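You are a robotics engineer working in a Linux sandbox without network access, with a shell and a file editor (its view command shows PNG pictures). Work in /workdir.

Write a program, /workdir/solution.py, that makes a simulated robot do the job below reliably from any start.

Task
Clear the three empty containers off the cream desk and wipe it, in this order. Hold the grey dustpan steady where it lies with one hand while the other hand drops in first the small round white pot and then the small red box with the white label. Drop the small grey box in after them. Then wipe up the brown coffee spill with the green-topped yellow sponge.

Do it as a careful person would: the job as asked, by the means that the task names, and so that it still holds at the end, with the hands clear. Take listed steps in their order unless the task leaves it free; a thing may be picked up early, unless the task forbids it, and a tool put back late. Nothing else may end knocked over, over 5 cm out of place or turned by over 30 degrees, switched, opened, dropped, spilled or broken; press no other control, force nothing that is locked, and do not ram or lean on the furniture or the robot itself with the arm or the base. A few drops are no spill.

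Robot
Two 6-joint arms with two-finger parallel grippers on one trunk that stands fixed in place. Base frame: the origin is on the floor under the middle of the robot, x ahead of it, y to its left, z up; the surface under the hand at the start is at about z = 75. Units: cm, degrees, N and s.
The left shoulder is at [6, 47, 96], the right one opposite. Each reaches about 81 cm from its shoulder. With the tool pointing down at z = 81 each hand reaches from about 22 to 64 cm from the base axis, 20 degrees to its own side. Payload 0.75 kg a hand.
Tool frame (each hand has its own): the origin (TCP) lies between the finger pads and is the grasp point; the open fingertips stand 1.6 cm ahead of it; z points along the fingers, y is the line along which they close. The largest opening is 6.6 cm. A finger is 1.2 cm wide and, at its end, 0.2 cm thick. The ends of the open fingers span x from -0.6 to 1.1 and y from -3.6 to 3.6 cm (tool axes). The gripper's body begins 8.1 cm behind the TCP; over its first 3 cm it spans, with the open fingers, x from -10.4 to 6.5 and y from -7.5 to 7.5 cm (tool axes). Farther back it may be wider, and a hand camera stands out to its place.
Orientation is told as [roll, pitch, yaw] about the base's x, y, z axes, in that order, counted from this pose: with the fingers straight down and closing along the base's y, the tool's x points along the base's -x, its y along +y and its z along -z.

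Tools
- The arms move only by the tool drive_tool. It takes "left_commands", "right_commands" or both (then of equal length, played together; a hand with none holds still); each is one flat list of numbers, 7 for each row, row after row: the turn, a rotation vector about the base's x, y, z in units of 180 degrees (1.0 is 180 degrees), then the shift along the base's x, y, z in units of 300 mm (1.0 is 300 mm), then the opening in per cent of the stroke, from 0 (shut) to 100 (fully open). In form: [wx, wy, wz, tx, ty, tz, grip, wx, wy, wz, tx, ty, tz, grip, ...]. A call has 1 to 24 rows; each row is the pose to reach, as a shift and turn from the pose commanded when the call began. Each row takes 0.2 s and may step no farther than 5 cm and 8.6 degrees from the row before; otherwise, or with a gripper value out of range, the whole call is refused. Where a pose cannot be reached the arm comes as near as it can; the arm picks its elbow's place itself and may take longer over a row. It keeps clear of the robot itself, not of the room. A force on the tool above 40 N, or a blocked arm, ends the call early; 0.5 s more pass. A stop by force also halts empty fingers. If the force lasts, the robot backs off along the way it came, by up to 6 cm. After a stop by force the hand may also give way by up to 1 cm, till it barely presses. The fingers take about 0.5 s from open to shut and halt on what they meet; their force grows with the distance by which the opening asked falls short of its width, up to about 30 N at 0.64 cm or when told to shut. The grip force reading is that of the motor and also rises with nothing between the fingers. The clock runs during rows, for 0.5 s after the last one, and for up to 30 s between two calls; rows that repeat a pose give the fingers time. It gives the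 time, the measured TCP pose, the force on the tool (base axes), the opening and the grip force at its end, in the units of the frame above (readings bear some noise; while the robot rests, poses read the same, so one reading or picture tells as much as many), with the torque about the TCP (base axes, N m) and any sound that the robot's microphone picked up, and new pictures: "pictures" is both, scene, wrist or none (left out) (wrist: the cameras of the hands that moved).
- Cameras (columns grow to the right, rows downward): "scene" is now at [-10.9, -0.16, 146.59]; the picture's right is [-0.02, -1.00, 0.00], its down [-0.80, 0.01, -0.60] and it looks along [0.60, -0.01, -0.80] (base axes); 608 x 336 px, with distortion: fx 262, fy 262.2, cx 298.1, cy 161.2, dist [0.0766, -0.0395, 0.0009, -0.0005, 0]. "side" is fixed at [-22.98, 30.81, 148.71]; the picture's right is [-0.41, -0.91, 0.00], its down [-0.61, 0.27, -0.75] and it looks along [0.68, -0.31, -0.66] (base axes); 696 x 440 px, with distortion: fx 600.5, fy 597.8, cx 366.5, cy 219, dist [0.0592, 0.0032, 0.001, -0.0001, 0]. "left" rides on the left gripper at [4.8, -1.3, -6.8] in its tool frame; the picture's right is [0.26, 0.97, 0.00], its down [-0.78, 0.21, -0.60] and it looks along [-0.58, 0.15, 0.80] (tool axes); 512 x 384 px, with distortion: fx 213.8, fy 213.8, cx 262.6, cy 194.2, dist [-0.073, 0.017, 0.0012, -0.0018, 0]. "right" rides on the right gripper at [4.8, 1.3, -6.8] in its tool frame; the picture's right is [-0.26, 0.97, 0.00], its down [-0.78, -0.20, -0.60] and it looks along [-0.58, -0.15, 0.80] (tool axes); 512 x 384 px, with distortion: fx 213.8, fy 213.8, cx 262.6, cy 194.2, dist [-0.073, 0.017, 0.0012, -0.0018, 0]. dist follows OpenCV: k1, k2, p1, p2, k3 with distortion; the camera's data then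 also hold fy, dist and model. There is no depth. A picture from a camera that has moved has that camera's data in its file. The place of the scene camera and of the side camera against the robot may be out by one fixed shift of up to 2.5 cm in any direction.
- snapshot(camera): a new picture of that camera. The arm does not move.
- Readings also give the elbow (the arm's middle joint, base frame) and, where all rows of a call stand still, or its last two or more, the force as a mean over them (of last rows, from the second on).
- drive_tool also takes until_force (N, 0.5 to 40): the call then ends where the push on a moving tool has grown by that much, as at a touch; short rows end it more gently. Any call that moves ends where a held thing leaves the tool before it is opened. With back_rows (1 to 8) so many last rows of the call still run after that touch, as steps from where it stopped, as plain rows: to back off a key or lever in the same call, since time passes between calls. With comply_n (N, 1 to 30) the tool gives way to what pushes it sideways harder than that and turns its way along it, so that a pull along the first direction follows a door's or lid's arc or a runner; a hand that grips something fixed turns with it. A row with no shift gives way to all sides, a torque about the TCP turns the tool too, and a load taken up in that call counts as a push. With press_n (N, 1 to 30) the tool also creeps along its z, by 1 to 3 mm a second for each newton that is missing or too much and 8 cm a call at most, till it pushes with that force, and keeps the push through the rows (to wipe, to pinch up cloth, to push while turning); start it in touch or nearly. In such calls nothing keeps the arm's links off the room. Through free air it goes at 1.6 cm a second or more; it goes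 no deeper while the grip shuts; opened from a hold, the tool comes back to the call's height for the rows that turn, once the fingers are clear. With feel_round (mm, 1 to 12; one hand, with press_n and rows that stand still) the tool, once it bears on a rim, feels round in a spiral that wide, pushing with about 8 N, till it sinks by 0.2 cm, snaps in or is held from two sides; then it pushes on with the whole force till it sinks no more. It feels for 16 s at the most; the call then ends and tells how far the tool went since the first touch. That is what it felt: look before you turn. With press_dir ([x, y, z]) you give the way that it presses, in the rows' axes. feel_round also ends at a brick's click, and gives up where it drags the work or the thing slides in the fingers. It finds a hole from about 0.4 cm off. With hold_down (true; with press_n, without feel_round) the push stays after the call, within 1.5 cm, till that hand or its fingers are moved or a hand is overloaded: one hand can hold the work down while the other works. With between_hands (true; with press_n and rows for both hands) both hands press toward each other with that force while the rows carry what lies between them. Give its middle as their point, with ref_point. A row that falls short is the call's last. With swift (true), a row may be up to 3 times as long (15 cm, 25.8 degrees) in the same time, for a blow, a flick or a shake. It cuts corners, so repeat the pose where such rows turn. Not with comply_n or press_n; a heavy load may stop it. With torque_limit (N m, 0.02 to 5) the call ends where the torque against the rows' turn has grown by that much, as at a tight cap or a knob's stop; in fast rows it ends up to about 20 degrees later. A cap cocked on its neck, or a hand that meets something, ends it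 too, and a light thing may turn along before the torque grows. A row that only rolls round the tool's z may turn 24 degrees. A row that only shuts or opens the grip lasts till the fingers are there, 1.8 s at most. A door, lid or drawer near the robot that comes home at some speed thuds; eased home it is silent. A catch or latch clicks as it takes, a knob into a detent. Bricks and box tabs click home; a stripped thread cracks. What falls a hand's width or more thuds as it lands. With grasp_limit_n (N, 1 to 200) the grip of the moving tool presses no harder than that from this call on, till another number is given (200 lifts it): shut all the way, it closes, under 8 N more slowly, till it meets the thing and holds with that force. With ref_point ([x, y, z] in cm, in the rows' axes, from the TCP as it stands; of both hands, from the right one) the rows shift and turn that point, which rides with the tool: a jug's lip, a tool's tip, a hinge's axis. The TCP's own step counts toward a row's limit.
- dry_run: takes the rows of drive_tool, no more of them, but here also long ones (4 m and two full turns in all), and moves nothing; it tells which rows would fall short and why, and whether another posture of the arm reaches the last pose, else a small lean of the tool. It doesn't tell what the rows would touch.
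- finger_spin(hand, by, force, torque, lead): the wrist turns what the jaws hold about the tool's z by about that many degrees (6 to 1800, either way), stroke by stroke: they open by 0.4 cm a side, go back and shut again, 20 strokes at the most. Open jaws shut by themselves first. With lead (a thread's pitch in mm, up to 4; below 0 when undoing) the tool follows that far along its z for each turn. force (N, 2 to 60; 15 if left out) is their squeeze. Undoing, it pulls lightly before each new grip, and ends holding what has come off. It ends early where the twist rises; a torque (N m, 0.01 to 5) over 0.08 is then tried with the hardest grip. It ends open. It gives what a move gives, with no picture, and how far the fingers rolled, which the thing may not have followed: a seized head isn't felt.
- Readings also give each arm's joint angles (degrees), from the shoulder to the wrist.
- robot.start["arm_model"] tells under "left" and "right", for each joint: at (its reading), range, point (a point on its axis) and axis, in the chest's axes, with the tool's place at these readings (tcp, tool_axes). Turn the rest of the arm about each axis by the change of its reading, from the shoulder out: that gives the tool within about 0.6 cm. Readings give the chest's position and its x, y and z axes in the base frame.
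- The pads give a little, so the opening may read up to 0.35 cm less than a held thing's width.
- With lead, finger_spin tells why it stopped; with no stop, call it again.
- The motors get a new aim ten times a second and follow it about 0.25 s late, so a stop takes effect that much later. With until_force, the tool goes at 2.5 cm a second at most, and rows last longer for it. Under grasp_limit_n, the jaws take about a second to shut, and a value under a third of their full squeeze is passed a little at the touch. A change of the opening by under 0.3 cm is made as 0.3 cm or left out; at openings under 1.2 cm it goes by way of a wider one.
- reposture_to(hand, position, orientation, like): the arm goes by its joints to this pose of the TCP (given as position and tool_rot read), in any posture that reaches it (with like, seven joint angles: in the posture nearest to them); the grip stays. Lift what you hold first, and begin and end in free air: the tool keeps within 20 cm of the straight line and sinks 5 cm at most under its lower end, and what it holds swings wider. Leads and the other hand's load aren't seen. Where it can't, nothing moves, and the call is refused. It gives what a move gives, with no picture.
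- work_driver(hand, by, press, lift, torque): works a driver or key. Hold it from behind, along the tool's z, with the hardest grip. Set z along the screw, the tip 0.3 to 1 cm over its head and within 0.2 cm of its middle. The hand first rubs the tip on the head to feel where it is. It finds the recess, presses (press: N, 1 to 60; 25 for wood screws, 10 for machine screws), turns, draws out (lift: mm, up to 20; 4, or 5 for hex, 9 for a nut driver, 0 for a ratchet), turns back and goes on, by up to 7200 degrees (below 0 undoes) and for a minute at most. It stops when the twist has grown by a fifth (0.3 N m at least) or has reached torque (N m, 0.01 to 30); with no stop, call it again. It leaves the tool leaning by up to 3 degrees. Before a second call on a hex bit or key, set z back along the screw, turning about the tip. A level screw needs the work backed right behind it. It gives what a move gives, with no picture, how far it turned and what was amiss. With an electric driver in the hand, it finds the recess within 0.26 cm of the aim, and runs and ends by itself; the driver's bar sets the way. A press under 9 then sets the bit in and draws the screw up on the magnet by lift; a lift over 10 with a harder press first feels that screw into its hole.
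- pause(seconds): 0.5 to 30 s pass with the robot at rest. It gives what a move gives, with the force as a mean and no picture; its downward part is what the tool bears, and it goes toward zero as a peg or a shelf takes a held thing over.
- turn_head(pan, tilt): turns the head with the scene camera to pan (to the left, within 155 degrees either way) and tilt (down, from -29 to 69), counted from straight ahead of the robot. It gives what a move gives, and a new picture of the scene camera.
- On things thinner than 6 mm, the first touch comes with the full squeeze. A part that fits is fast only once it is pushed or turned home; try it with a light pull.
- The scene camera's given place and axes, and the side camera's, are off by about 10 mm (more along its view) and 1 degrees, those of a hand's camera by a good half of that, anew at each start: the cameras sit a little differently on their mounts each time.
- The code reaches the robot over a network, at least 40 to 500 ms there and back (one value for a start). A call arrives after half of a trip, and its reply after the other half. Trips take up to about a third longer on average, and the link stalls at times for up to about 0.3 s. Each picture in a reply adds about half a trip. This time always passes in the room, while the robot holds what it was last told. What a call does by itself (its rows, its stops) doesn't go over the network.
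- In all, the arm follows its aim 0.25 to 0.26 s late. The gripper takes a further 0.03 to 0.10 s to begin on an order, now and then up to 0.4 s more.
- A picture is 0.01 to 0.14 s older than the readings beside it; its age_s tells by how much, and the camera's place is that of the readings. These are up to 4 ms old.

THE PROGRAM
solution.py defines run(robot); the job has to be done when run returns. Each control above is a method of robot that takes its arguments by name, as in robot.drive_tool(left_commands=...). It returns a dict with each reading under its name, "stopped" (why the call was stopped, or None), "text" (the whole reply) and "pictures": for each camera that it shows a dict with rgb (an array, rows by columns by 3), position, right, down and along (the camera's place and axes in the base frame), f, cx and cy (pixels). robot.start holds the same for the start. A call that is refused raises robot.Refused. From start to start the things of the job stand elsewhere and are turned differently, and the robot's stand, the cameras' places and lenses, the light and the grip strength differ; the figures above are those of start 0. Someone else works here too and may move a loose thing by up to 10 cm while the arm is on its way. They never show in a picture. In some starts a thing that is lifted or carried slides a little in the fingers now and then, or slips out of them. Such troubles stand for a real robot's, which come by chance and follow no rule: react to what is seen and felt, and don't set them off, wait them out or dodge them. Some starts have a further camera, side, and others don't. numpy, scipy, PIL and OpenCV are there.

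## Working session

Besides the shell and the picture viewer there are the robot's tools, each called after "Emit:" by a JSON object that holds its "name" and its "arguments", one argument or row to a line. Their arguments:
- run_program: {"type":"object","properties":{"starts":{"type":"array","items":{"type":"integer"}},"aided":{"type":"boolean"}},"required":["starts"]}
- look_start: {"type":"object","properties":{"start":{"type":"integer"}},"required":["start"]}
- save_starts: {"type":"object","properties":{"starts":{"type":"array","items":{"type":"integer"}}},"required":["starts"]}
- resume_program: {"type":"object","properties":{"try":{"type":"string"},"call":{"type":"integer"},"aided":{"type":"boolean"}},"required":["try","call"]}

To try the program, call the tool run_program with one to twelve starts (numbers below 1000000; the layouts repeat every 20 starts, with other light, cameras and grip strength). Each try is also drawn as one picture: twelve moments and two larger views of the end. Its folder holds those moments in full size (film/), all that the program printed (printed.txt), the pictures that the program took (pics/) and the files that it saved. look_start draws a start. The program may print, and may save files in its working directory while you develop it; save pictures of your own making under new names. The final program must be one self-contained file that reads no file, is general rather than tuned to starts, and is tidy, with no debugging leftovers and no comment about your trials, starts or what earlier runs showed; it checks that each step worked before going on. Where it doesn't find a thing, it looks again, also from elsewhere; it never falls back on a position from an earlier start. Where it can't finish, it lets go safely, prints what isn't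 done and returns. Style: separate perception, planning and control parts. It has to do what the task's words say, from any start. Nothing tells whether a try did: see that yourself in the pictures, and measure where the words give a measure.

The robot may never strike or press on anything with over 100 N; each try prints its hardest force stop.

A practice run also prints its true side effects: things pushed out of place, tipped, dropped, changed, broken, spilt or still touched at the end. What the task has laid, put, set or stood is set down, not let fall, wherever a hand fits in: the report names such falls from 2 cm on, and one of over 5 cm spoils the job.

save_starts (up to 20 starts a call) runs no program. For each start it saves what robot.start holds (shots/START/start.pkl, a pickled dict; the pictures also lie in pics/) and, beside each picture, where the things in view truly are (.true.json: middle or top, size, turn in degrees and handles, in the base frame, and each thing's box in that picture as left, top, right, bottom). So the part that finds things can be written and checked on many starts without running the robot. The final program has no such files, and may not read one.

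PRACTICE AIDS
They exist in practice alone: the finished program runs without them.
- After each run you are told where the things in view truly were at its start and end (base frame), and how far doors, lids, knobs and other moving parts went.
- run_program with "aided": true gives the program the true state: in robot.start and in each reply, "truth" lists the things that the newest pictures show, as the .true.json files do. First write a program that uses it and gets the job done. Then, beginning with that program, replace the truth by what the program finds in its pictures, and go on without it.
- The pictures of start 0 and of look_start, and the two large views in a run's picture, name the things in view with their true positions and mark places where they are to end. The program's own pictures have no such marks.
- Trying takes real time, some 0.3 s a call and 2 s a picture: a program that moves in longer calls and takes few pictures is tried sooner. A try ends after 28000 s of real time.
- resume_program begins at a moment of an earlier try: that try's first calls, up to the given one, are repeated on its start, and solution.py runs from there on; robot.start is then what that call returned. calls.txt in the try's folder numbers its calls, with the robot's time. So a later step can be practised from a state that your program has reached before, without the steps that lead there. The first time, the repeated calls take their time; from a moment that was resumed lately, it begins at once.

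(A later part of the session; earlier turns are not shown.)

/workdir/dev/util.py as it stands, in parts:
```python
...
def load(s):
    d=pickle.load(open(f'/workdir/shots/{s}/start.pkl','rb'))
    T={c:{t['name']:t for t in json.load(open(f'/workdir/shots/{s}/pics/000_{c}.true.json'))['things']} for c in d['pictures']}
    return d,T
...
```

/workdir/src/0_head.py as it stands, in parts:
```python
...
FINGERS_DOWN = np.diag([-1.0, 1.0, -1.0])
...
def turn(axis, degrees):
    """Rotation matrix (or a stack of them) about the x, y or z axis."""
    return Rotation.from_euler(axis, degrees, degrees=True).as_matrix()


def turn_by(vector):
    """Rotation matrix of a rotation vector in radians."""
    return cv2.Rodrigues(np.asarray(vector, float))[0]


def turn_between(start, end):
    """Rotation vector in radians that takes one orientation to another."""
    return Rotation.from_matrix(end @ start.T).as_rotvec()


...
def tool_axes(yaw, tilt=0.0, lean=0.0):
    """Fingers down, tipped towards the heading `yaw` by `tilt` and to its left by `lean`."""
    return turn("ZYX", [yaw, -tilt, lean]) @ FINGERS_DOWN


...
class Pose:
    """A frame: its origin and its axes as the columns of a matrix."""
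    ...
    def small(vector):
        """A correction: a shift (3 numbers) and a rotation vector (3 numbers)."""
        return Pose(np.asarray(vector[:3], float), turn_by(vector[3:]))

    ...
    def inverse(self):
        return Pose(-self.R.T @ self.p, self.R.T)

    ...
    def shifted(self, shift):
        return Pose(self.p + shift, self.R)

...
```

```bash
cd /workdir && cat dev/fing.py dev/fingfit.py dev/truecam.py; python -c "
import pickle
d=pickle.load(open('shots/0/start.pkl','rb'))
print(d['arm_model']['left'])
print(d['arm_model']['right'])
print(d['text'][:3000])
"
```

```text
from util import *
from scipy.ndimage import map_coordinates
def tipcorners(rgb,guess,flip):
    """guess: list of (A, dirA, B, dirB) in px. returns lines"""
    g=cv2.GaussianBlur(rgb.astype(np.float32).mean(2),(0,0),0.7)
    out=[]
    for A,dA,B,dB in guess:
        A=np.array(A,float);B=np.array(B,float);dA=np.array(dA,float);dB=np.array(dB,float);dA/=np.linalg.norm(dA);dB/=np.linalg.norm(dB)
        inside=(A+B)/2+15*(dA+dB)
        def segs(A,B,dA,dB):
            S=[]
            for P,Q in((A+4*dA,A+34*dA),(A+.2*(B-A),A+.8*(B-A)),(B+4*dB,B+34*dB)):
                pts=P+np.linspace(0,1,14)[:,None]*(Q-P); t=(Q-P)/np.linalg.norm(Q-P); n=np.array([t[1],-t[0]])
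                if n@(P-((A+B)/2+10*(dA+dB)))<0: n=-n
                S.append((pts,n))
            return S
        S=segs(A,B,dA,dB); sh=np.stack(np.meshgrid(np.arange(-45,46),np.arange(-45,46)),-1).reshape(-1,2)
        smp=lambda q:map_coordinates(g,[q[...,1],q[...,0]],order=1,mode='nearest')
        sc=sum((np.log(smp(pts+sh[:,None]+2.5*n)+5)-np.log(smp(pts+sh[:,None]-2.5*n)+5)).clip(-1,.8).mean(1) for pts,n in S)
        k=sc.argmax(); A=A+sh[k];B=B+sh[k]
        for w in(5,3,2.5):
            Ls=[]
            for pts,n in segs(A,B,dA,dB):
                o=np.arange(-w,w+.01,.25); pr=smp(pts[:,None]+o[:,None]*n); dd=np.gradient(pr,axis=1).clip(0)**2
                e=pts+((dd*o).sum(1)/(dd.sum(1)+1e-9))[:,None]*n
                l=cv2.fitLine(e.astype(np.float32),cv2.DIST_HUBER,0,.01,.01).ravel(); Ls.append((l[2:],l[:2]))
            X=lambda a,b:a[0]+a[1]*np.linalg.solve(np.c_[a[1],-b[1]],b[0]-a[0])[0]
            A=X(Ls[0],Ls[1]);B=X(Ls[2],Ls[1]); dA=Ls[0][1]*np.sign(Ls[0][1]@dA); dB=Ls[2][1]*np.sign(Ls[2][1]@dB)
        out.append((A,dA,B,dB,sc[k]))
    return out
GL=[((186,138),(-1,.08),(185,157),(-.5,.87)),((338,173),(.83,.56),(330,189),(.23,.97))]
GR=[((525-a[0],a[1]),(-b[0],b[1]),(525-c[0],c[1]),(-d[0],d[1])) for a,b,c,d in GL[::-1]]
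import sys; sys.path.insert(0,'dev')
from fing import *
ids=sorted(int(x) for x in os.listdir('shots'))
obs=[]
for s in ids:
    d,T=load(s)
    for h,G in(('left',GL),('right',GR)):
        p=d['pictures'][h]
        try: o=tipcorners(p['rgb'],G,0)
        except Exception as e: continue
        if min(x[4] for x in o)>2.1: obs.append((s,h,p,o))
print(len(obs))
L=pickle.load(open('runs/002_start0/log.pkl','rb'))
for i,(tag,r) in enumerate(L):
    if (tag=='grip' and 6>r['left_opening']>1) or i in(10,18,20):
        p=r['pictures']['left']; sh=(6.61-r['left_opening'])/2*22
        G=[((a[0]+25+sg*sh,a[1]-10+sg*sh*.23),b,(c[0]+25+sg*sh,c[1]-10+sg*sh*.23),d) for (a,b,c,d),sg in zip(GL,(1,-1))]
        o=tipcorners(p['rgb'],G,0); print(r['left_opening'],[(x[0].round(1),x[2].round(1),round(x[4],1)) for x in o])
        obs.append(('m',r['left_opening'],p,o))
MR={'left':np.array([[0.256,0.967,0],[-0.776,0.206,-0.597],[-0.577,0.153,0.802]]),'right':np.array([[-0.256,0.967,0],[-0.776,-0.205,-0.597],[-0.577,-0.153,0.802]])}
MC={'left':np.array([4.76,-1.28,-6.78]),'right':np.array([4.76,1.3,-6.79])}
n=sum(o[0]!='m' for o in obs)+1
def res(v,pr=False):
    out=[];A=v[:3];B=v[3:6];dA=np.array([v[6],v[7],-1]);dB=np.array([v[8],v[9],-1]);T=v[10:].reshape(-1,6)
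    for j,(s,h,p,o) in enumerate(obs):
        op=6.61
        if s=='m': op=h;h='left';j=n-1
        R=MR[h]@Rot.from_rotvec(T[j,3:]).as_matrix();C=MC[h]+T[j,:3]
        for sg,(a,da,b,db,sc) in zip((-1,1),o):
            if sc<2.1: continue
            m=np.array([1,sg,1]);sh=np.array([0,(op-6.61)/2,0])
            q=proj(p,np.array([A,A+dA*.8,B,B+dB*.8])*m+sh*m,R,C)
            cr=lambda u,w:u[0]*w[1]-u[1]*w[0]
            out+=[*(q[0]-a),*(q[2]-b)]
            if op>4: out+=[cr(q[1]-a,da),cr(q[3]-b,db)]
    return np.r_[out,(T[:,:3]/.5*.5).ravel(),(T[:,3:]/.009*.5).ravel(),(A[2]-B[2])*20]
r=least_squares(res,np.r_[.5,3.5,1.6,-.5,3.3,1.6,.3,.2,-.3,0,np.zeros(6*n)],loss='soft_l1',f_scale=.7)
print(r.x[:10].round(2),np.median(abs(r.fun)),np.percentile(abs(r.fun),95)); T=r.x[10:].reshape(-1,6); print(T.mean(0).round(3),T.std(0).round(3),T[-1].round(3))
import sys; sys.path.insert(0,'/workdir/dev')
from t_scene import *
def fingermask(v):
    return cv2.dilate((cv2.GaussianBlur(v.light,(0,0),1.5)<-1.75).astype(np.float32),np.ones((5,5)))
def truecam(v,poses,init,reaches=(14,10,7,5,3,2,2)):
    """returns correction (camera frame)"""
    c=np.array(init,float)
    for reach in reaches:
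        v.camera=v.told@Pose.small(c); E=[]
        for n,ps in poses.items():
            sh=SHAPES[n][0]
            if v.camera.inward(ps.p)[2]<3: continue
            try: pts,px,nr=outline(v,sh,ps,200 if n==PAN else 80)
            except Exception: continue
            off,st=edge_offsets(v.relative@np.array(sh.contrast,np.float32),px,nr,reach)
            fd=px+off[:,None]*nr; W=ps.outward(pts)
            ok=v.shows(px)&v.shows(fd+2*nr)&v.shows(fd-2*nr)&(v.camera.inward(W)[:,2]>3)
            if ok.sum()<10: continue
            w=ramp(st/np.percentile(st[ok],70),.1,.6)*(0.5 if n in(PAN,POT) else 1)
            E.append((W[ok],nr[ok],fd[ok],w[ok],n))
        if not E: return None
        W,nr,fd,w=[np.concatenate([e[i] for e in E]) for i in range(4)]
        f=lambda c:np.r_[((v.project(W,v.told@Pose.small(c))-fd)*nr).sum(1)*np.sqrt(w),(c-init)/[1,1,1,.05,.05,.05]*2]
        r=least_squares(f,c,loss='cauchy',f_scale=max(reach*.3,.8)); c=r.x
    v.camera=v.told@Pose.small(c)
    cov=np.linalg.inv(r.jac.T@r.jac)
    return c,np.median(abs(r.fun)),[e[4][:4] for e in E],np.sqrt(np.diag(cov))
if __name__=='__main__':
    L=pickle.load(open('runs/002_start0/log.pkl','rb')); d,T=load(0); A=alltruth(T)
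    poses={n:truthpose(A[NM[n]]) for n in NM}
    init=np.array([-.9,.4,.2,0,-.02,0]); ims=[]
    for i,(tag,r) in enumerate(L):
        if 'left' in r['pictures'] and r['left_opening']>6:
            v=View(r['pictures']['left']); v.hidden=fingermask(v)
            o=truecam(v,poses,init)
            if o is None: continue
            c,m,ns,sd=o
            tool=Pose(np.array(r['left_position']),turn('xyz',r['left_tool_rot'])@FINGERS_DOWN)
            mount=tool.inverse()@v.told; mt=Pose(mount.p+[-.617,-.956,-.02],mount.R)
            tt=v.camera@mt.inverse()
            print(i,'cam',c[:3].round(2),np.degrees(c[3:]).round(1),'sd',sd[:3].max().round(2),np.degrees(sd[3:]).max().round(1),'res %.2f'%m,'| tool base',(tt.p-tool.p).round(2),np.degrees(turn_between(tool.R,tt.R)).round(1),len(ns),np.round(r['left_joint angles'])[[0,1,3,4,5,6]])
            im=r['pictures']['left']['rgb'][:,:,::-1].copy()
            for n in poses:
                if v.camera.inward(poses[n].p)[2]>3: draw(im,Sighting(n,SHAPES[n][0],poses[n],v),1.01)
            ims.append(im[:260])
    cv2.imwrite('view/a.png',np.vstack([np.hstack([ims[j] for j in k]) for k in((2,4,5),(8,10,12))]))
{'at': [24.85, -6.94, 0.0, 93.74, -0.07, 93.71, 24.75], 'range': [[-175.0, 175.0], [-104.0, 70.0], [0.0, 0.0], [2.0, 178.0], [-175.0, 175.0], [-105.0, 126.0], [-175.0, 175.0]], 'point': [[6.0, 47.0, -4.8], [6.0, 47.0, 0.0], [6.0, 47.0, 0.0], [8.08, 46.04, 30.5], [26.2, 37.65, 31.62], [35.26, 33.45, 32.17], [35.18, 33.5, 21.7]], 'axis': [[0.0, 0.0, -1.0], [0.4202, 0.9074, 0.0], [0.0, 0.0, 0.0], [0.4202, 0.9074, 0.0], [-0.906, 0.4195, -0.0558], [0.4201, 0.9075, 0.0011], [0.0076, -0.0048, 1.0]], 'slides': [False, False, False, False, False, False, False], 'tcp': [35.11, 33.55, 12.2], 'tool_axes': [[-1.0, 0.0007, 0.0068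], [0.0008, 1.0, 0.0048], [-0.0068, 0.0048, -1.0]]}
{'at': [56.67, 40.67, 0.0, 39.93, 0.04, 100.18, 56.59], 'range': [[-175.0, 175.0], [-104.0, 70.0], [0.0, 0.0], [2.0, 178.0], [-175.0, 175.0], [-105.0, 126.0], [-175.0, 175.0]], 'point': [[6.0, -47.0, -4.81], [6.0, -47.0, 0.0], [6.0, -47.0, 0.0], [19.22, -26.89, 18.87], [30.06, -10.4, 22.14], [35.48, -2.16, 23.77], [35.4, -2.27, 13.29]], 'axis': [[0.0, 0.0, 1.0], [-0.8356, 0.5494, 0.0], [0.0, 0.0, 0.0], [-0.8356, 0.5494, 0.0], [0.542, 0.8244, 0.1632], [-0.8356, 0.5493, 0.0008], [-0.0082, -0.011, -0.9999]], 'slides': [False, False, False, False, False, False, False], 'tcp': [35.33, -2.38, 3.8], 'tool_axes': [[-1.0, -0.0009, 0.0074], [-0.0009, 0.9999, -0.011], [-0.0074, -0.011, -0.9999]]}
t: 0.0
left_position: [35.09, 33.54, 108.21]
left_tool_rot: [0.3, 0.4, -0.1]
left_force: [0.4, 0.1, 0.0]
left_torque: [-0.01, 0.0, -0.01]
left_opening: 6.61
left_grip_force: 0.1
left_joint angles: [24.8, -6.9, 0.0, 93.7, -0.1, 93.7, 24.8]
left_elbow: [8.08, 45.99, 126.5]
right_position: [35.34, -2.4, 99.78]
right_tool_rot: [-0.6, 0.4, 0.0]
right_force: [-1.3, -1.0, 0.2]
right_torque: [-0.02, -0.01, 0.04]
right_opening: 6.61
right_grip_force: 0.0
right_joint angles: [56.7, 40.7, 0.0, 39.9, 0.0, 100.2, 56.6]
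right_elbow: [19.2, -26.9, 114.89]
chest position: [-0.0, -0.02, 96.01]
chest axes: [[1.0, -0.0002, 0.0], [0.0002, 1.0, 0.0], [0.0, 0.0, 1.0]]
head pan, tilt: [-0.9, 53.2]
```

```bash
cd /workdir && python -c "
import pickle,cv2,numpy as np
L=pickle.load(open('runs/002_start0/log.pkl','rb'))
ims=[r['pictures']['left']['rgb'][:,:,::-1] for t,r in L if 'left' in r['pictures']]
print(len(ims))
sel=[ims[i] for i in (1,2,7,8,10,11,12,15,18)]
cv2.imwrite('view/a.png',np.vstack([np.hstack(sel[i:i+3]) for i in (0,3,6)]))
"
```

```text
24
```

View /workdir/view/a.png

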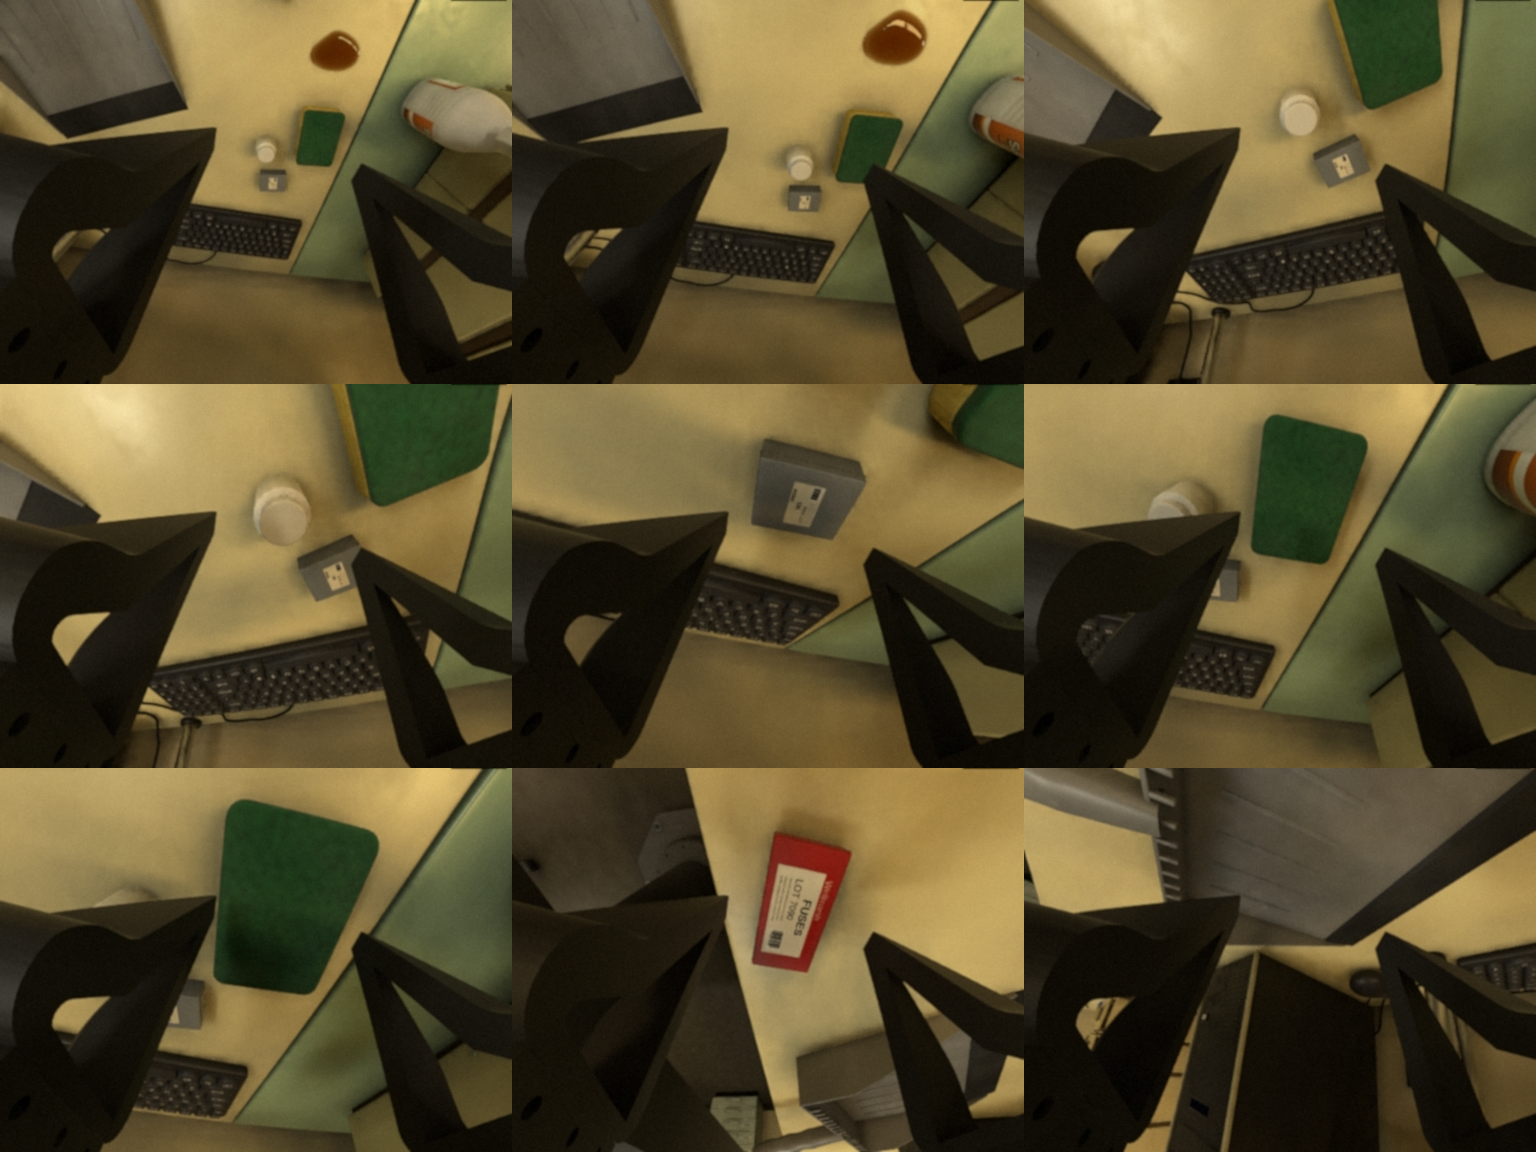

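```bash
cd /workdir && cat > dev/exp2_base.py <<'EOF'
import pickle
LOG=[]
class X:
    def __init__(s,robot):
        s.r=robot; s.last=robot.start; s.grip={'left':100,'right':100}; LOG.append(('start',robot.start,None))
        s.cmd={h:s.read(h) for h in s.grip}
    def read(s,h):
        return Pose(np.array(s.last[h+'_position']),turn('xyz',s.last[h+'_tool_rot'])@FINGERS_DOWN)
    def note(s,r,tag,h):
        s.last=r; LOG.append((tag,r,(h,s.cmd[h].p,s.cmd[h].R)))
    def cmdto(s,h,goal,grip=None,step=3.0,hold=0,tag='',pictures='none',**kw):
        c=s.cmd[h]; d=goal.p-c.p; w=turn_between(c.R,goal.R)
        if grip is not None: s.grip[h]=grip
        n=int(min(24-hold,max(1,np.ceil(max(np.linalg.norm(d)/step,np.degrees(np.linalg.norm(w))/7)))))
        rows=[]
        for i in list(range(1,n+1))+[n]*hold:
            rows+=[*(w*i/n/np.pi),*(d*i/n/30),s.grip[h]]
        r=s.r.drive_tool(**{h+'_commands':[float(v) for v in rows]},pictures=pictures,**kw)
        s.cmd[h]=goal; s.last=r
        if r['stopped']: print('STOPPED',r['stopped']); s.cmd[h]=s.read(h)
        s.note(r,tag,h); return r
    def show(s,h,goal,tag=''):
        a=s.read(h); r=s.last
        print(tag,h,'goal',np.round(goal.p,1),'err',np.round(a.p-goal.p,2),np.round(np.degrees(turn_between(goal.R,a.R)),1),'lag',np.round(a.p-s.cmd[h].p,2),'F',r[h+'_force'],'op',r[h+'_opening'],r[h+'_grip_force'],'t',r['t'])
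    def fix(s,h,goal,n=2,tol=0.1,gain=1.0,**kw):
        for i in range(n):
            a=s.read(h)
            if np.linalg.norm(a.p-goal.p)<tol: break
            s.cmdto(h,Pose(s.cmd[h].p+gain*(goal.p-a.p),turn_by(gain*turn_between(a.R,goal.R))@s.cmd[h].R),**kw); s.show(h,goal,' fix')
    def go(s,h,goal,n=2,tol=.1,**kw):
        s.cmdto(h,goal,**kw); s.show(h,goal,'go'); s.fix(h,goal,n,tol)
    def by(s,h,d,**kw):
        g=s.read(h).shifted(np.array(d,float)); r=s.cmdto(h,s.cmd[h].shifted(np.array(d,float)),**kw); s.show(h,g,'by'); return r
    def snap(s,c,tag=''):
        r=s.r.snapshot(camera=c); LOG.append((tag,r,None)); return r
    def save(s):
        pickle.dump(LOG,open('log.pkl','wb'))
def truth(r,name):
    for t in r.get('truth',[]):
        if t['name']==name and t['centre'][2]<110: return t
MOUNT_L=Pose(np.array([4.76,-1.29,-6.78]),Rotation.from_matrix(np.array([[.256,.967,0],[-.776,.206,-.597],[-.577,.153,.802]]).T).as_matrix())
E0=MOUNT_L@Pose.small([-.81,.26,-.05,*np.radians([-.5,-2.2,2.7])])@Pose(MOUNT_L.p+[-.617,-.956,-.02],MOUNT_L.R).inverse()
EOF
cat > dev/e2.py <<'EOF'
def run(robot):
    x=X(robot); print(E0)
    try:
        x.cmdto('right',Pose(np.array([30,-30,108.]),tool_axes(30)))
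        rng=np.random.default_rng(0)
        x.cmdto('left',Pose(np.array([42,18,104.]),tool_axes(0)))
        for i in range(14):
            g=Pose(np.array([42,12,91.])+rng.uniform(-1,1,3)*[9,8,5],tool_axes(rng.uniform(-70,0),rng.uniform(0,20)))
            x.cmdto('left',g,step=(1.5,3,4.5)[i%3],tag='rnd'); x.show('left',g,'rnd')
            if i<6:
                x.note(robot.pause(seconds=1),'p1','left'); x.show('left',g,'  p1')
                x.note(robot.pause(seconds=3),'p3','left'); x.show('left',g,'  p3')
            else: x.fix('left',g,3,0.03,tag='fix')
        for d in [-1]*4+[1]*4: x.by('left',[0,0,d],tag='z')
        Ei=E0.inverse()
        T=lambda p,R:Pose(np.array(p,float),R)@Ei
        R=tool_axes(7)
        x.go('left',T([49.3,28,90],R),n=0)
        x.go('left',T([49.3,28,82],R),n=3); x.snap('left','pre'); x.snap('side','pre')
        for z in (80.5,79.5,78.5,77.7):
            g=T([49.3,28,z],R); x.cmdto('left',x.cmd['left'].shifted(g.p-x.read('left').p),step=1); x.show('left',g,'down'); r=x.snap('left','down'); print(truth(r,'sponge'))
        x.snap('side','down')
        x.by('left',[0,0,0],grip=65,hold=3); r=x.snap('left','grip'); print(truth(r,'sponge')); x.snap('side','grip')
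        x.by('left',[0,0,5],step=1.5); r=x.snap('left','lift'); print(truth(r,'sponge')); x.snap('side','lift')
    finally:
        x.save()
EOF
cat src/0_head.py dev/exp2_base.py dev/e2.py > solution.py
```

```text
(no output)
```

Emit:
{"name": "run_program", "arguments": {
  "starts": [0],
  "aided": true
}}

```text
start 0: the program ran to its end; ended at 104 s after 82 calls; force stops 0; side effects: sponge is still touched; sponge was laid on the spill, not wiped over it; picture: runs/003_start0/film.png
truly, at the start (base frame, cm): dustpan middle [38.1, -11.5, 78.2], turned 22.0 degrees; tablet pot middle [52.7, 19.8, 77.5], turned 110.0 degrees; spare parts box middle [29.8, 15.0, 75.9], turned -107.0 degrees; washer box middle [59.7, 22.6, 76.0], turned -170.0 degrees; sponge middle [49.3, 28.0, 76.6]; alcohol spray bottle trigger middle [39.7, 40.5, 94.5], turned to -0.0 degrees (shut 0.0, open 20.0); degasser power switch middle [35.0, 54.9, 104.9], turned to -7.0 degrees (shut -7.0, open 7.0); short stack detector power switch middle [35.0, 54.0, 91.8], turned to -7.0 degrees (shut -7.0, open 7.0); alcohol spray bottle middle [40.2, 43.5, 87.0], turned 80.0 degrees; short stack detector zero key middle [35.3, 58.0, 93.6], slid to -0.0 (shut 0.0, open 0.3); short stack detector lamp key middle [35.3, 58.0, 91.4], slid to -0.0 (shut 0.0, open 0.3); short stack pump power switch middle [35.0, 54.0, 78.2], turned to -7.0 degrees (shut -7.0, open 7.0); short stack pump test key middle [35.3, 58.0, 80.0], slid to -0.0 (shut 0.0, open 0.3); spare leak tray middle [59.1, 63.0, 110.9], turned -129.0 degrees; short stack pump run key middle [35.3, 58.0, 77.8], slid to -0.0 (shut 0.0, open 0.3); desk drawer middle [45.3, 5.5, 61.0], slid to 0.0 (shut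 0.0, open 30.0)
truly, at the end (base frame, cm): dustpan middle [38.1, -11.5, 78.2], turned 22.0 degrees; tablet pot middle [52.7, 19.8, 77.5], turned 110.0 degrees; spare parts box middle [29.8, 15.0, 75.9], turned -107.0 degrees; washer box middle [59.7, 22.6, 76.0], turned -170.0 degrees; sponge middle [48.4, 28.5, 79.2]; alcohol spray bottle middle [40.2, 43.5, 87.0], turned 80.0 degrees; alcohol spray bottle trigger middle [39.7, 40.5, 94.5], turned to -0.0 degrees (shut 0.0, open 20.0); short stack pump power switch middle [35.0, 54.0, 78.2], turned to -7.0 degrees (shut -7.0, open 7.0); desk drawer middle [45.3, 5.5, 61.0], slid to 0.0 (shut 0.0, open 30.0); short stack detector power switch middle [35.0, 54.0, 91.8], turned to -7.0 degrees (shut -7.0, open 7.0); keyboard middle [76.0, 13.0, 76.3], turned -90.0 degrees; short stack pump test key middle [35.3, 58.0, 80.0], slid to -0.0 (shut 0.0, open 0.3); short stack pump run key middle [35.3, 58.0, 77.8], slid to -0.0 (shut 0.0, open 0.3); computer power key middle [50.9, -39.5, 85.0], slid to -0.0 (shut 0.0, open 0.3); short stack detector lamp key middle [35.3, 58.0, 91.4], slid to -0.0 (shut 0.0, open 0.3); short stack detector zero key middle [35.3, 58.0, 93.6], slid to -0.0 (shut 0.0, open 0.3)
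truly, parts that move: alcohol spray bottle trigger turns from 0 (shut) to 20 (open) degrees: -0 at the start, -0 to -0 on the way, -0 at the end; degasser power switch turns from -7 (shut) to 7 (open) degrees: -7 at the start, -7 to -7 on the way, -7 at the end; short stack detector power switch turns from -7 (shut) to 7 (open) degrees: -7 at the start, -7 to -7 on the way, -7 at the end; short stack detector zero key slides from 0 (shut) to 3 (open) mm: -0 at the start, -0 to -0 on the way, -0 at the end; short stack detector lamp key slides from 0 (shut) to 3 (open) mm: -0 at the start, -0 to -0 on the way, -0 at the end; short stack pump power switch turns from -7 (shut) to 7 (open) degrees: -7 at the start, -7 to -7 on the way, -7 at the end; short stack pump test key slides from 0 (shut) to 3 (open) mm: -0 at the start, -0 to -0 on the way, -0 at the end; short stack pump run key slides from 0 (shut) to 3 (open) mm: -0 at the start, -0 to -0 on the way, -0 at the end
1] [-0.1 -0.1  0. ] lag [-0.17  0.12 -1.36] F [-11.7, 12.6, -6.8] op 6.61 0.3 t 89.0
go left goal [49.3 28.  89.8] err [-0.3   0.17 -1.68] [ 0.9  1.7 -0.5] lag [-0.3   0.17 -1.68] F [19.5, -9.0, -1.9] op 6.61 0.0 t 91.2
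go left goal [49.3 28.  81.8] err [0.07 0.06 0.44] [-0.  -0.5  0.1] lag [0.07 0.06 0.44] F [3.3, -1.9, 6.0] op 6.61 0.0 t 92.5
 fix left goal [49.3 28.  81.8] err [-0.05  0.12 -0.15] [ 0.2 -0.1  0.1] lag [0.03 0.18 0.3 ] F [1.5, -0.5, 5.3] op 6.61 0.1 t 93.3
 fix left goal [49.3 28.  81.8] err [-0.23  0.04 -0.36] [-0.   0.4 -0.1] lag [-0.2   0.22 -0.06] F [-4.1, 2.2, 3.0] op 6.61 0.1 t 94.1
 fix left goal [49.3 28.  81.8] err [-0.23  0.03 -0.34] [-0.   0.5 -0.3] lag [-0.42  0.26 -0.4 ] F [-10.3, 4.2, -0.3] op 6.61 0.1 t 94.9
down left goal [49.3 28.  80.3] err [-0.12 -0.02  0.43] [-0.   0.6 -0.3] lag [-0.54  0.24  0.04] F [-14.4, 6.5, 3.2] op 6.61 0.0 t 96.2
{'name': 'sponge', 'centre': [49.3, 28.0, 76.6], 'corners': [[54.1, 25.6, 75.3], [53.4, 31.5, 75.3], [44.5, 30.4, 76.7], [45.2, 24.4, 75.3]], 'top_z': 78.2}
down left goal [49.3 28.  79.3] err [ 0.12 -0.12  0.05] [-0.2  0.2 -0.3] lag [-0.42  0.12  0.09] F [-8.0, 2.1, 6.0] op 6.61 0.0 t 97.4
{'name': 'sponge', 'centre': [49.3, 28.0, 76.6], 'corners': [[54.2, 25.6, 75.3], [53.4, 31.6, 77.9], [44.5, 30.4, 77.9], [45.3, 24.4, 75.3]], 'top_z': 78.2}
down left goal [49.3 28.  78.3] err [ 0.25 -0.16  0.19] [-0.3 -0.2 -0.3] lag [-0.16 -0.04  0.29] F [4.0, -1.8, 5.3] op 6.61 0.1 t 98.6
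{'name': 'sponge', 'centre': [49.3, 27.9, 76.6], 'corners': [[54.2, 25.5, 75.3], [53.4, 31.4, 75.3], [44.5, 30.3, 75.3], [45.3, 24.3, 75.3]], 'top_z': 78.2}
down left goal [49.3 28.  77.5] err [ 0.09 -0.02 -0.01] [-0.4 -0.2 -0.3] lag [-0.07 -0.06  0.28] F [3.1, -1.8, 5.8] op 6.61 0.1 t 99.7
{'name': 'sponge', 'centre': [49.3, 27.9, 76.6], 'corners': [[54.2, 25.5, 75.3], [53.4, 31.4, 77.9], [44.5, 30.4, 76.7], [45.3, 24.4, 75.3]], 'top_z': 78.2}
by left goal [49.4 28.  77.5] err [-0.03  0.1  -0.08] [0.2 0.  0.3] lag [-0.1   0.04  0.2 ] F [-0.9, 0.5, 5.6] op 4.41 6.5 t 101.7
{'name': 'sponge', 'centre': [49.3, 28.0, 76.6], 'corners': [[54.0, 25.5, 75.3], [53.3, 31.6, 77.9], [44.6, 30.5, 75.3], [45.4, 24.4, 75.3]], 'top_z': 78.2}
by left goal [49.4 28.1 82.4] err [-0.85  0.35 -2.3 ] [ 1.1  2.3 -0. ] lag [-0.95  0.39 -2.1 ] F [-1.7, 0.3, -8.9] op 4.41 5.9 t 103.4
{'name': 'sponge', 'centre': [48.4, 28.5, 79.2], 'corners': [[53.2, 26.0, 80.2], [52.5, 32.0, 80.4], [43.7, 31.0, 78.2], [44.5, 24.9, 78.0]], 'top_z': 81.0}
```

```bash
cd /workdir && cut -c1-170 runs/003_start0/printed.txt | head -90; python -c "
import pickle,cv2,numpy as np
L=pickle.load(open('runs/003_start0/log.pkl','rb'))
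ims=[r['pictures']['left']['rgb'][:,:,::-1] for t,r,_ in L[1:] if 'left' in r['pictures']]
sd=[cv2.resize(r['pictures']['side']['rgb'][130:322,110:366,::-1],(512,384)) for t,r,_ in L[1:] if 'side' in r['pictures']]
print(len(ims),len(sd))
sel=[ims[i] for i in (0,2,3,4,5,6)]+sd[1:]
cv2.imwrite('view/a.png',np.vstack([np.hstack(sel[i:i+3]) for i in (0,3,6)]))
"
```

```text
Pose(p=array([ 0.04624204, -0.04100525, -0.21330262]), R=array([[ 9.98115073e-01, -6.06903681e-02, -9.10934634e-03],
       [ 6.06871455e-02,  9.98156638e-01, -6.30029735e-04],
       [ 9.13079126e-03,  7.60219480e-05,  9.99958311e-01]]))
rnd left goal [44.5  8.3 86.4] err [-0.33  0.41  0.01] [-0.2  1.   0.2] lag [-0.33  0.41  0.01] F [-6.6, 6.6, 2.7] op 6.61 0.1 t 8.0
  p1 left goal [44.5  8.3 86.4] err [-0.32  0.34 -0.1 ] [-0.2  1.   0.1] lag [-0.32  0.34 -0.1 ] F [-8.9, 7.7, 2.9] op 6.61 0.0 t 9.6
  p3 left goal [44.5  8.3 86.4] err [-0.29  0.31 -0.11] [-0.2  1.   0.1] lag [-0.29  0.31 -0.11] F [-6.2, 5.5, 2.2] op 6.61 0.0 t 13.2
rnd left goal [49.4 13.7 93.3] err [-0.52  0.15 -2.53] [ 1.1  2.1 -0.6] lag [-0.52  0.15 -2.53] F [-0.2, -0.5, -8.9] op 6.61 0.0 t 15.0
  p1 left goal [49.4 13.7 93.3] err [-0.44  0.14 -2.36] [ 1.1  2.  -0.6] lag [-0.44  0.14 -2.36] F [0.5, -0.8, -8.8] op 6.61 0.0 t 16.6
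  p3 left goal [49.4 13.7 93.3] err [-0.38  0.11 -2.17] [ 1.   1.9 -0.6] lag [-0.38  0.11 -2.17] F [2.0, -1.6, -6.6] op 6.61 0.1 t 20.2
rnd left goal [47.7  4.  94.6] err [-0.06  0.34 -0.27] [-0.1  0.8  0.4] lag [-0.06  0.34 -0.27] F [-19.4, 19.0, -5.1] op 6.61 0.0 t 22.1
  p1 left goal [47.7  4.  94.6] err [-0.09  0.26 -0.21] [-0.2  0.9  0.2] lag [-0.09  0.26 -0.21] F [-19.4, 18.5, -5.0] op 6.61 0.1 t 23.7
  p3 left goal [47.7  4.  94.6] err [-0.09  0.22 -0.2 ] [-0.2  0.9  0.1] lag [-0.09  0.22 -0.2 ] F [-14.3, 13.3, -4.6] op 6.61 0.0 t 27.3
rnd left goal [36.2 17.8 91.4] err [-0.25 -0.01 -1.02] [ 0.7  1.5 -0.6] lag [-0.25 -0.01 -1.02] F [11.8, -11.3, -0.6] op 6.61 0.0 t 30.5
  p1 left goal [36.2 17.8 91.4] err [-0.32  0.07 -1.07] [ 0.8  1.6 -0.6] lag [-0.32  0.07 -1.07] F [11.6, -11.4, 0.0] op 6.61 0.0 t 32.1
  p3 left goal [36.2 17.8 91.4] err [-0.33  0.11 -1.05] [ 0.7  1.5 -0.5] lag [-0.33  0.11 -1.05] F [9.7, -9.3, -1.6] op 6.61 0.0 t 35.7
rnd left goal [33.5  6.  92.7] err [-0.1   0.58 -0.07] [-0.   0.2 -0.1] lag [-0.1   0.58 -0.07] F [-8.2, 14.6, -3.5] op 6.61 0.2 t 37.4
  p1 left goal [33.5  6.  92.7] err [-0.1   0.51 -0.03] [ 0.   0.1 -0.1] lag [-0.1   0.51 -0.03] F [-6.9, 15.3, -1.1] op 6.61 0.1 t 39.0
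  p3 left goal [33.5  6.  92.7] err [-0.09  0.46  0.  ] [ 0.   0.1 -0.1] lag [-0.09  0.46  0.  ] F [-5.4, 10.5, -2.1] op 6.61 0.1 t 42.6
rnd left goal [39.9 20.  95.8] err [-0.07 -0.17 -1.15] [ 0.9  1.1 -0.4] lag [-0.07 -0.17 -1.15] F [12.5, -11.6, 1.4] op 6.61 0.0 t 44.0
  p1 left goal [39.9 20.  95.8] err [-0.08 -0.09 -1.13] [ 0.9  1.2 -0.3] lag [-0.08 -0.09 -1.13] F [11.4, -11.0, -0.1] op 6.61 0.0 t 45.6
  p3 left goal [39.9 20.  95.8] err [-0.1  -0.05 -1.11] [ 0.8  1.1 -0.3] lag [-0.1  -0.05 -1.11] F [9.0, -9.5, -0.2] op 6.61 0.1 t 49.2
rnd left goal [45.4 10.2 87.4] err [-0.03  0.51 -0.14] [-0.1 -0.2 -0.2] lag [-0.03  0.51 -0.14] F [-12.9, 13.9, -1.6] op 6.61 0.0 t 51.8
 fix left goal [45.4 10.2 87.4] err [-0.02 -0.09 -0.07] [0.  0.  0.3] lag [-0.05  0.41 -0.21] F [-13.3, 15.4, -1.5] op 6.61 0.1 t 52.6
 fix left goal [45.4 10.2 87.4] err [-0.06 -0.07 -0.05] [ 0.2  0.2 -0.1] lag [-0.12  0.34 -0.26] F [-14.5, 14.5, -1.4] op 6.61 0.1 t 53.5
 fix left goal [45.4 10.2 87.4] err [-0.04 -0.09 -0.02] [ 0.2  0.2 -0.1] lag [-0.16  0.25 -0.28] F [-14.8, 14.4, -1.9] op 6.61 0.1 t 54.3
rnd left goal [38.6 11.8 94.9] err [ 0.04 -0.01 -1.63] [ 1.3  0.8 -0.1] lag [ 0.04 -0.01 -1.63] F [13.5, -14.3, -1.5] op 6.61 0.0 t 55.7
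 fix left goal [38.6 11.8 94.9] err [-0.16  0.15 -0.2 ] [0.4 0.1 0.1] lag [-0.13  0.13 -1.84] F [3.5, -2.4, -6.3] op 6.61 0.1 t 56.5
 fix left goal [38.6 11.8 94.9] err [-0.13  0.09 -0.06] [0.3 0.  0.1] lag [-0.26  0.22 -1.9 ] F [0.2, 0.4, -8.1] op 6.61 0.1 t 57.4
 fix left goal [38.6 11.8 94.9] err [ 0.02 -0.12  0.29] [-0.3 -0.  -0. ] lag [-0.25  0.1  -1.62] F [-2.4, 2.5, -8.0] op 6.61 0.0 t 58.2
rnd left goal [43.3  9.1 91.9] err [-0.39  0.15 -0.28] [0.1 0.5 0.1] lag [-0.39  0.15 -0.28] F [-15.2, 13.9, -2.7] op 6.61 0.0 t 60.0
 fix left goal [43.3  9.1 91.9] err [0.02 0.   0.03] [-0.3  0.1  0. ] lag [-0.37  0.15 -0.26] F [-15.7, 14.4, -3.2] op 6.61 0.1 t 60.8
 fix left goal [43.3  9.1 91.9] err [0.15 0.06 0.03] [-0.1 -0.1 -0.2] lag [-0.21  0.21 -0.23] F [-8.7, 9.6, 0.8] op 6.61 0.1 t 61.6
 fix left goal [43.3  9.1 91.9] err [0.12 0.03 0.02] [-0.  -0.  -0.1] lag [-0.09  0.24 -0.21] F [-11.5, 13.3, -1.7] op 6.61 0.1 t 62.5
rnd left goal [49.   7.6 92.2] err [-0.51  0.21 -0.35] [ 0.3  1.  -0.2] lag [-0.51  0.21 -0.35] F [-16.7, 13.6, -1.2] op 6.61 0.0 t 63.9
 fix left goal [49.   7.6 92.2] err [-0.   -0.07 -0.12] [-0.4  0.1 -0.1] lag [-0.52  0.13 -0.47] F [-16.6, 13.7, -1.2] op 6.61 0.1 t 64.7
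 fix left goal [49.   7.6 92.2] err [ 0.18 -0.1   0.13] [-0.3 -0.2 -0.2] lag [-0.34  0.03 -0.35] F [-11.1, 8.3, -0.2] op 6.61 0.0 t 65.6
 fix left goal [49.   7.6 92.2] err [ 0.22 -0.   -0.04] [-0.1 -0.3  0.1] lag [-0.13  0.02 -0.39] F [4.0, -3.1, 3.3] op 6.61 0.1 t 66.5
rnd left goal [47.2  7.8 94.8] err [-0.15  0.14 -0.36] [-0.6  0.7  0.1] lag [-0.15  0.14 -0.36] F [-20.0, 18.1, -5.2] op 6.61 0.1 t 67.5
 fix left goal [47.2  7.8 94.8] err [ 0.06  0.12 -0.11] [0.3 0.2 0.1] lag [-0.09  0.26 -0.48] F [-19.5, 18.3, -5.5] op 6.61 0.1 t 68.3
 fix left goal [47.2  7.8 94.8] err [ 0.08 -0.03  0.11] [0.2 0.  0.1] lag [-0.    0.23 -0.37] F [-21.3, 20.0, -6.5] op 6.61 0.1 t 69.2
 fix left goal [47.2  7.8 94.8] err [ 0.06 -0.04 -0.27] [ 0.2 -0.  -0.1] lag [ 0.06  0.19 -0.65] F [9.9, -10.3, 6.2] op 6.61 0.1 t 70.0
rnd left goal [35.7 11.2 94. ] err [-0.1   0.2  -1.39] [1.  1.6 0.1] lag [-0.1   0.2  -1.39] F [12.5, -14.3, 0.2] op 6.61 0.0 t 71.2
 fix left goal [35.7 11.2 94. ] err [-0.23  0.16 -0.28] [0.3 0.1 0.2] lag [-0.32  0.37 -1.68] F [7.7, -8.9, -3.7] op 6.61 0.1 t 72.0
 fix left goal [35.7 11.2 94. ] err [-0.07 -0.02 -0.01] [-0.  -0.3 -0.2] lag [-0.39  0.35 -1.69] F [-2.0, 1.5, -7.6] op 6.61 0.0 t 72.9
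 fix left goal [35.7 11.2 94. ] err [ 0.06 -0.13  0.3 ] [-0.3 -0.4 -0.1] lag [-0.32  0.23 -1.39] F [-4.4, 3.6, -7.5] op 6.61 0.0 t 73.7
rnd left goal [40.3  7.2 86.9] err [-0.42  0.41 -0.31] [ 0.3  0.5 -0.3] lag [-0.42  0.41 -0.31] F [-11.8, 13.7, 1.6] op 6.61 0.0 t 75.7
 fix left goal [40.3  7.2 86.9] err [ 0.07 -0.04  0.07] [-0.4 -0.3  0.1] lag [-0.35  0.38 -0.24] F [-12.1, 14.1, 1.1] op 6.61 0.1 t 76.5
 fix left goal [40.3  7.2 86.9] err [ 0.16 -0.07 -0.01] [-0.  -0.2  0.3] lag [-0.2   0.31 -0.24] F [-12.4, 14.9, -0.7] op 6.61 0.1 t 77.3
 fix left goal [40.3  7.2 86.9] err [ 0.13 -0.09 -0.03] [ 0.  -0.2  0.3] lag [-0.07  0.23 -0.27] F [-0.8, 1.5, 2.5] op 6.61 0.1 t 78.1
rnd left goal [45.1  7.2 95.4] err [-0.21 -0.14 -0.38] [-0.1  0.4  0.1] lag [-0.21 -0.14 -0.38] F [-20.8, 20.9, -6.5] op 6.61 0.1 t 79.8
 fix left goal [45.1  7.2 95.4] err [ 0.    0.06 -0.21] [0.1 0.3 0.1] lag [-0.2  -0.08 -0.59] F [-19.4, 18.5, -7.2] op 6.61 0.1 t 80.6
 fix left goal [45.1  7.2 95.4] err [ 0.06 -0.02  0.1 ] [-0.1  0.  -0.4] lag [-0.14 -0.11 -0.49] F [-20.4, 19.1, -7.6] op 6.61 0.0 t 81.4
 fix left goal [45.1  7.2 95.4] err [ 0.09  0.11 -0.13] [ 0.3  0.  -0.1] lag [-0.04  0.   -0.62] F [10.9, -11.2, 6.6] op 6.61 0.1 t 82.2
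by left goal [45.2  7.3 94.3] err [-0.04  0.06 -0.28] [0.3 0.3 0. ] lag [-0.08  0.06 -0.9 ] F [13.3, -12.3, 5.2] op 6.61 0.1 t 83.0
by left goal [45.2  7.4 93. ] err [-0.04  0.06 -0.21] [ 0.1  0.1 -0. ] lag [-0.12  0.12 -1.11] F [13.8, -13.8, 4.7] op 6.61 0.1 t 84.0
by left goal [45.1  7.4 91.8] err [ 0.04 -0.05  0.32] [-0.2 -0.2 -0. ] lag [-0.08  0.07 -0.79] F [10.7, -11.0, 5.4] op 6.61 0.1 t 84.8
by left goal [45.2  7.4 91.1] err [-0.06  0.06 -0.13] [0.1 0.1 0. ] lag [-0.14  0.13 -0.92] F [9.6, -8.9, 3.4] op 6.61 0.1 t 85.7
by left goal [45.1  7.4 92. ] err [-0.1   0.12 -0.76] [0.4 0.4 0.1] lag [-0.24  0.25 -1.68] F [-7.2, 9.3, -7.1] op 6.61 0.0 t 86.5
by left goal [45.   7.6 92.2] err [-0.01 -0.03 -0.02] [0. 0. 0.] lag [-0.25  0.22 -1.7 ] F [-7.8, 10.6, -6.4] op 6.61 0.0 t 87.4
by left goal [45.   7.5 93.2] err [ 0.04 -0.05  0.23] [-0.1 -0.1 -0. ] lag [-0.21  0.17 -1.47] F [-10.2, 11.3, -6.8] op 6.61 0.1 t 88.2
by left goal [45.   7.5 94.4] err [ 0.04 -0.05  0.11] [-0.1 -0.1  0. ] lag [-0.17  0.12 -1.36] F [-11.7, 12.6, -6.8] op 6.61 0.3 t 89.0
go left goal [49.3 28.  89.8] err [-0.3   0.17 -1.68] [ 0.9  1.7 -0.5] lag [-0.3   0.17 -1.68] F [19.5, -9.0, -1.9] op 6.61 0.0 t 91.2
go left goal [49.3 28.  81.8] err [0.07 0.06 0.44] [-0.  -0.5  0.1] lag [0.07 0.06 0.44] F [3.3, -1.9, 6.0] op 6.61 0.0 t 92.5
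 fix left goal [49.3 28.  81.8] err [-0.05  0.12 -0.15] [ 0.2 -0.1  0.1] lag [0.03 0.18 0.3 ] F [1.5, -0.5, 5.3] op 6.61 0.1 t 93.3
 fix left goal [49.3 28.  81.8] err [-0.23  0.04 -0.36] [-0.   0.4 -0.1] lag [-0.2   0.22 -0.06] F [-4.1, 2.2, 3.0] op 6.61 0.1 t 94.1
 fix left goal [49.3 28.  81.8] err [-0.23  0.03 -0.34] [-0.   0.5 -0.3] lag [-0.42  0.26 -0.4 ] F [-10.3, 4.2, -0.3] op 6.61 0.1 t 94.9
down left goal [49.3 28.  80.3] err [-0.12 -0.02  0.43] [-0.   0.6 -0.3] lag [-0.54  0.24  0.04] F [-14.4, 6.5, 3.2] op 6.61 0.0 t 96.2
{'name': 'sponge', 'centre': [49.3, 28.0, 76.6], 'corners': [[54.1, 25.6, 75.3], [53.4, 31.5, 75.3], [44.5, 30.4, 76.7], [45.2, 24.4, 75.3]], 'top_z': 78.2}
down left goal [49.3 28.  79.3] err [ 0.12 -0.12  0.05] [-0.2  0.2 -0.3] lag [-0.42  0.12  0.09] F [-8.0, 2.1, 6.0] op 6.61 0.0 t 97.4
{'name': 'sponge', 'centre': [49.3, 28.0, 76.6], 'corners': [[54.2, 25.6, 75.3], [53.4, 31.6, 77.9], [44.5, 30.4, 77.9], [45.3, 24.4, 75.3]], 'top_z': 78.2}
down left goal [49.3 28.  78.3] err [ 0.25 -0.16  0.19] [-0.3 -0.2 -0.3] lag [-0.16 -0.04  0.29] F [4.0, -1.8, 5.3] op 6.61 0.1 t 98.6
{'name': 'sponge', 'centre': [49.3, 27.9, 76.6], 'corners': [[54.2, 25.5, 75.3], [53.4, 31.4, 75.3], [44.5, 30.3, 75.3], [45.3, 24.3, 75.3]], 'top_z': 78.2}
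down left goal [49.3 28.  77.5] err [ 0.09 -0.02 -0.01] [-0.4 -0.2 -0.3] lag [-0.07 -0.06  0.28] F [3.1, -1.8, 5.8] op 6.61 0.1 t 99.7
{'name': 'sponge', 'centre': [49.3, 27.9, 76.6], 'corners': [[54.2, 25.5, 75.3], [53.4, 31.4, 77.9], [44.5, 30.4, 76.7], [45.3, 24.4, 75.3]], 'top_z': 78.2}
by left goal [49.4 28.  77.5] err [-0.03  0.1  -0.08] [0.2 0.  0.3] lag [-0.1   0.04  0.2 ] F [-0.9, 0.5, 5.6] op 4.41 6.5 t 101.7
{'name': 'sponge', 'centre': [49.3, 28.0, 76.6], 'corners': [[54.0, 25.5, 75.3], [53.3, 31.6, 77.9], [44.6, 30.5, 75.3], [45.4, 24.4, 75.3]], 'top_z': 78.2}
by left goal [49.4 28.1 82.4] err [-0.85  0.35 -2.3 ] [ 1.1  2.3 -0. ] lag [-0.95  0.39 -2.1 ] F [-1.7, 0.3, -8.9] op 4.41 5.9 t 103.4
{'name': 'sponge', 'centre': [48.4, 28.5, 79.2], 'corners': [[53.2, 26.0, 80.2], [52.5, 32.0, 80.4], [43.7, 31.0, 78.2], [44.5, 24.9, 78.0]], 'top_z': 81.0}
7 4
```

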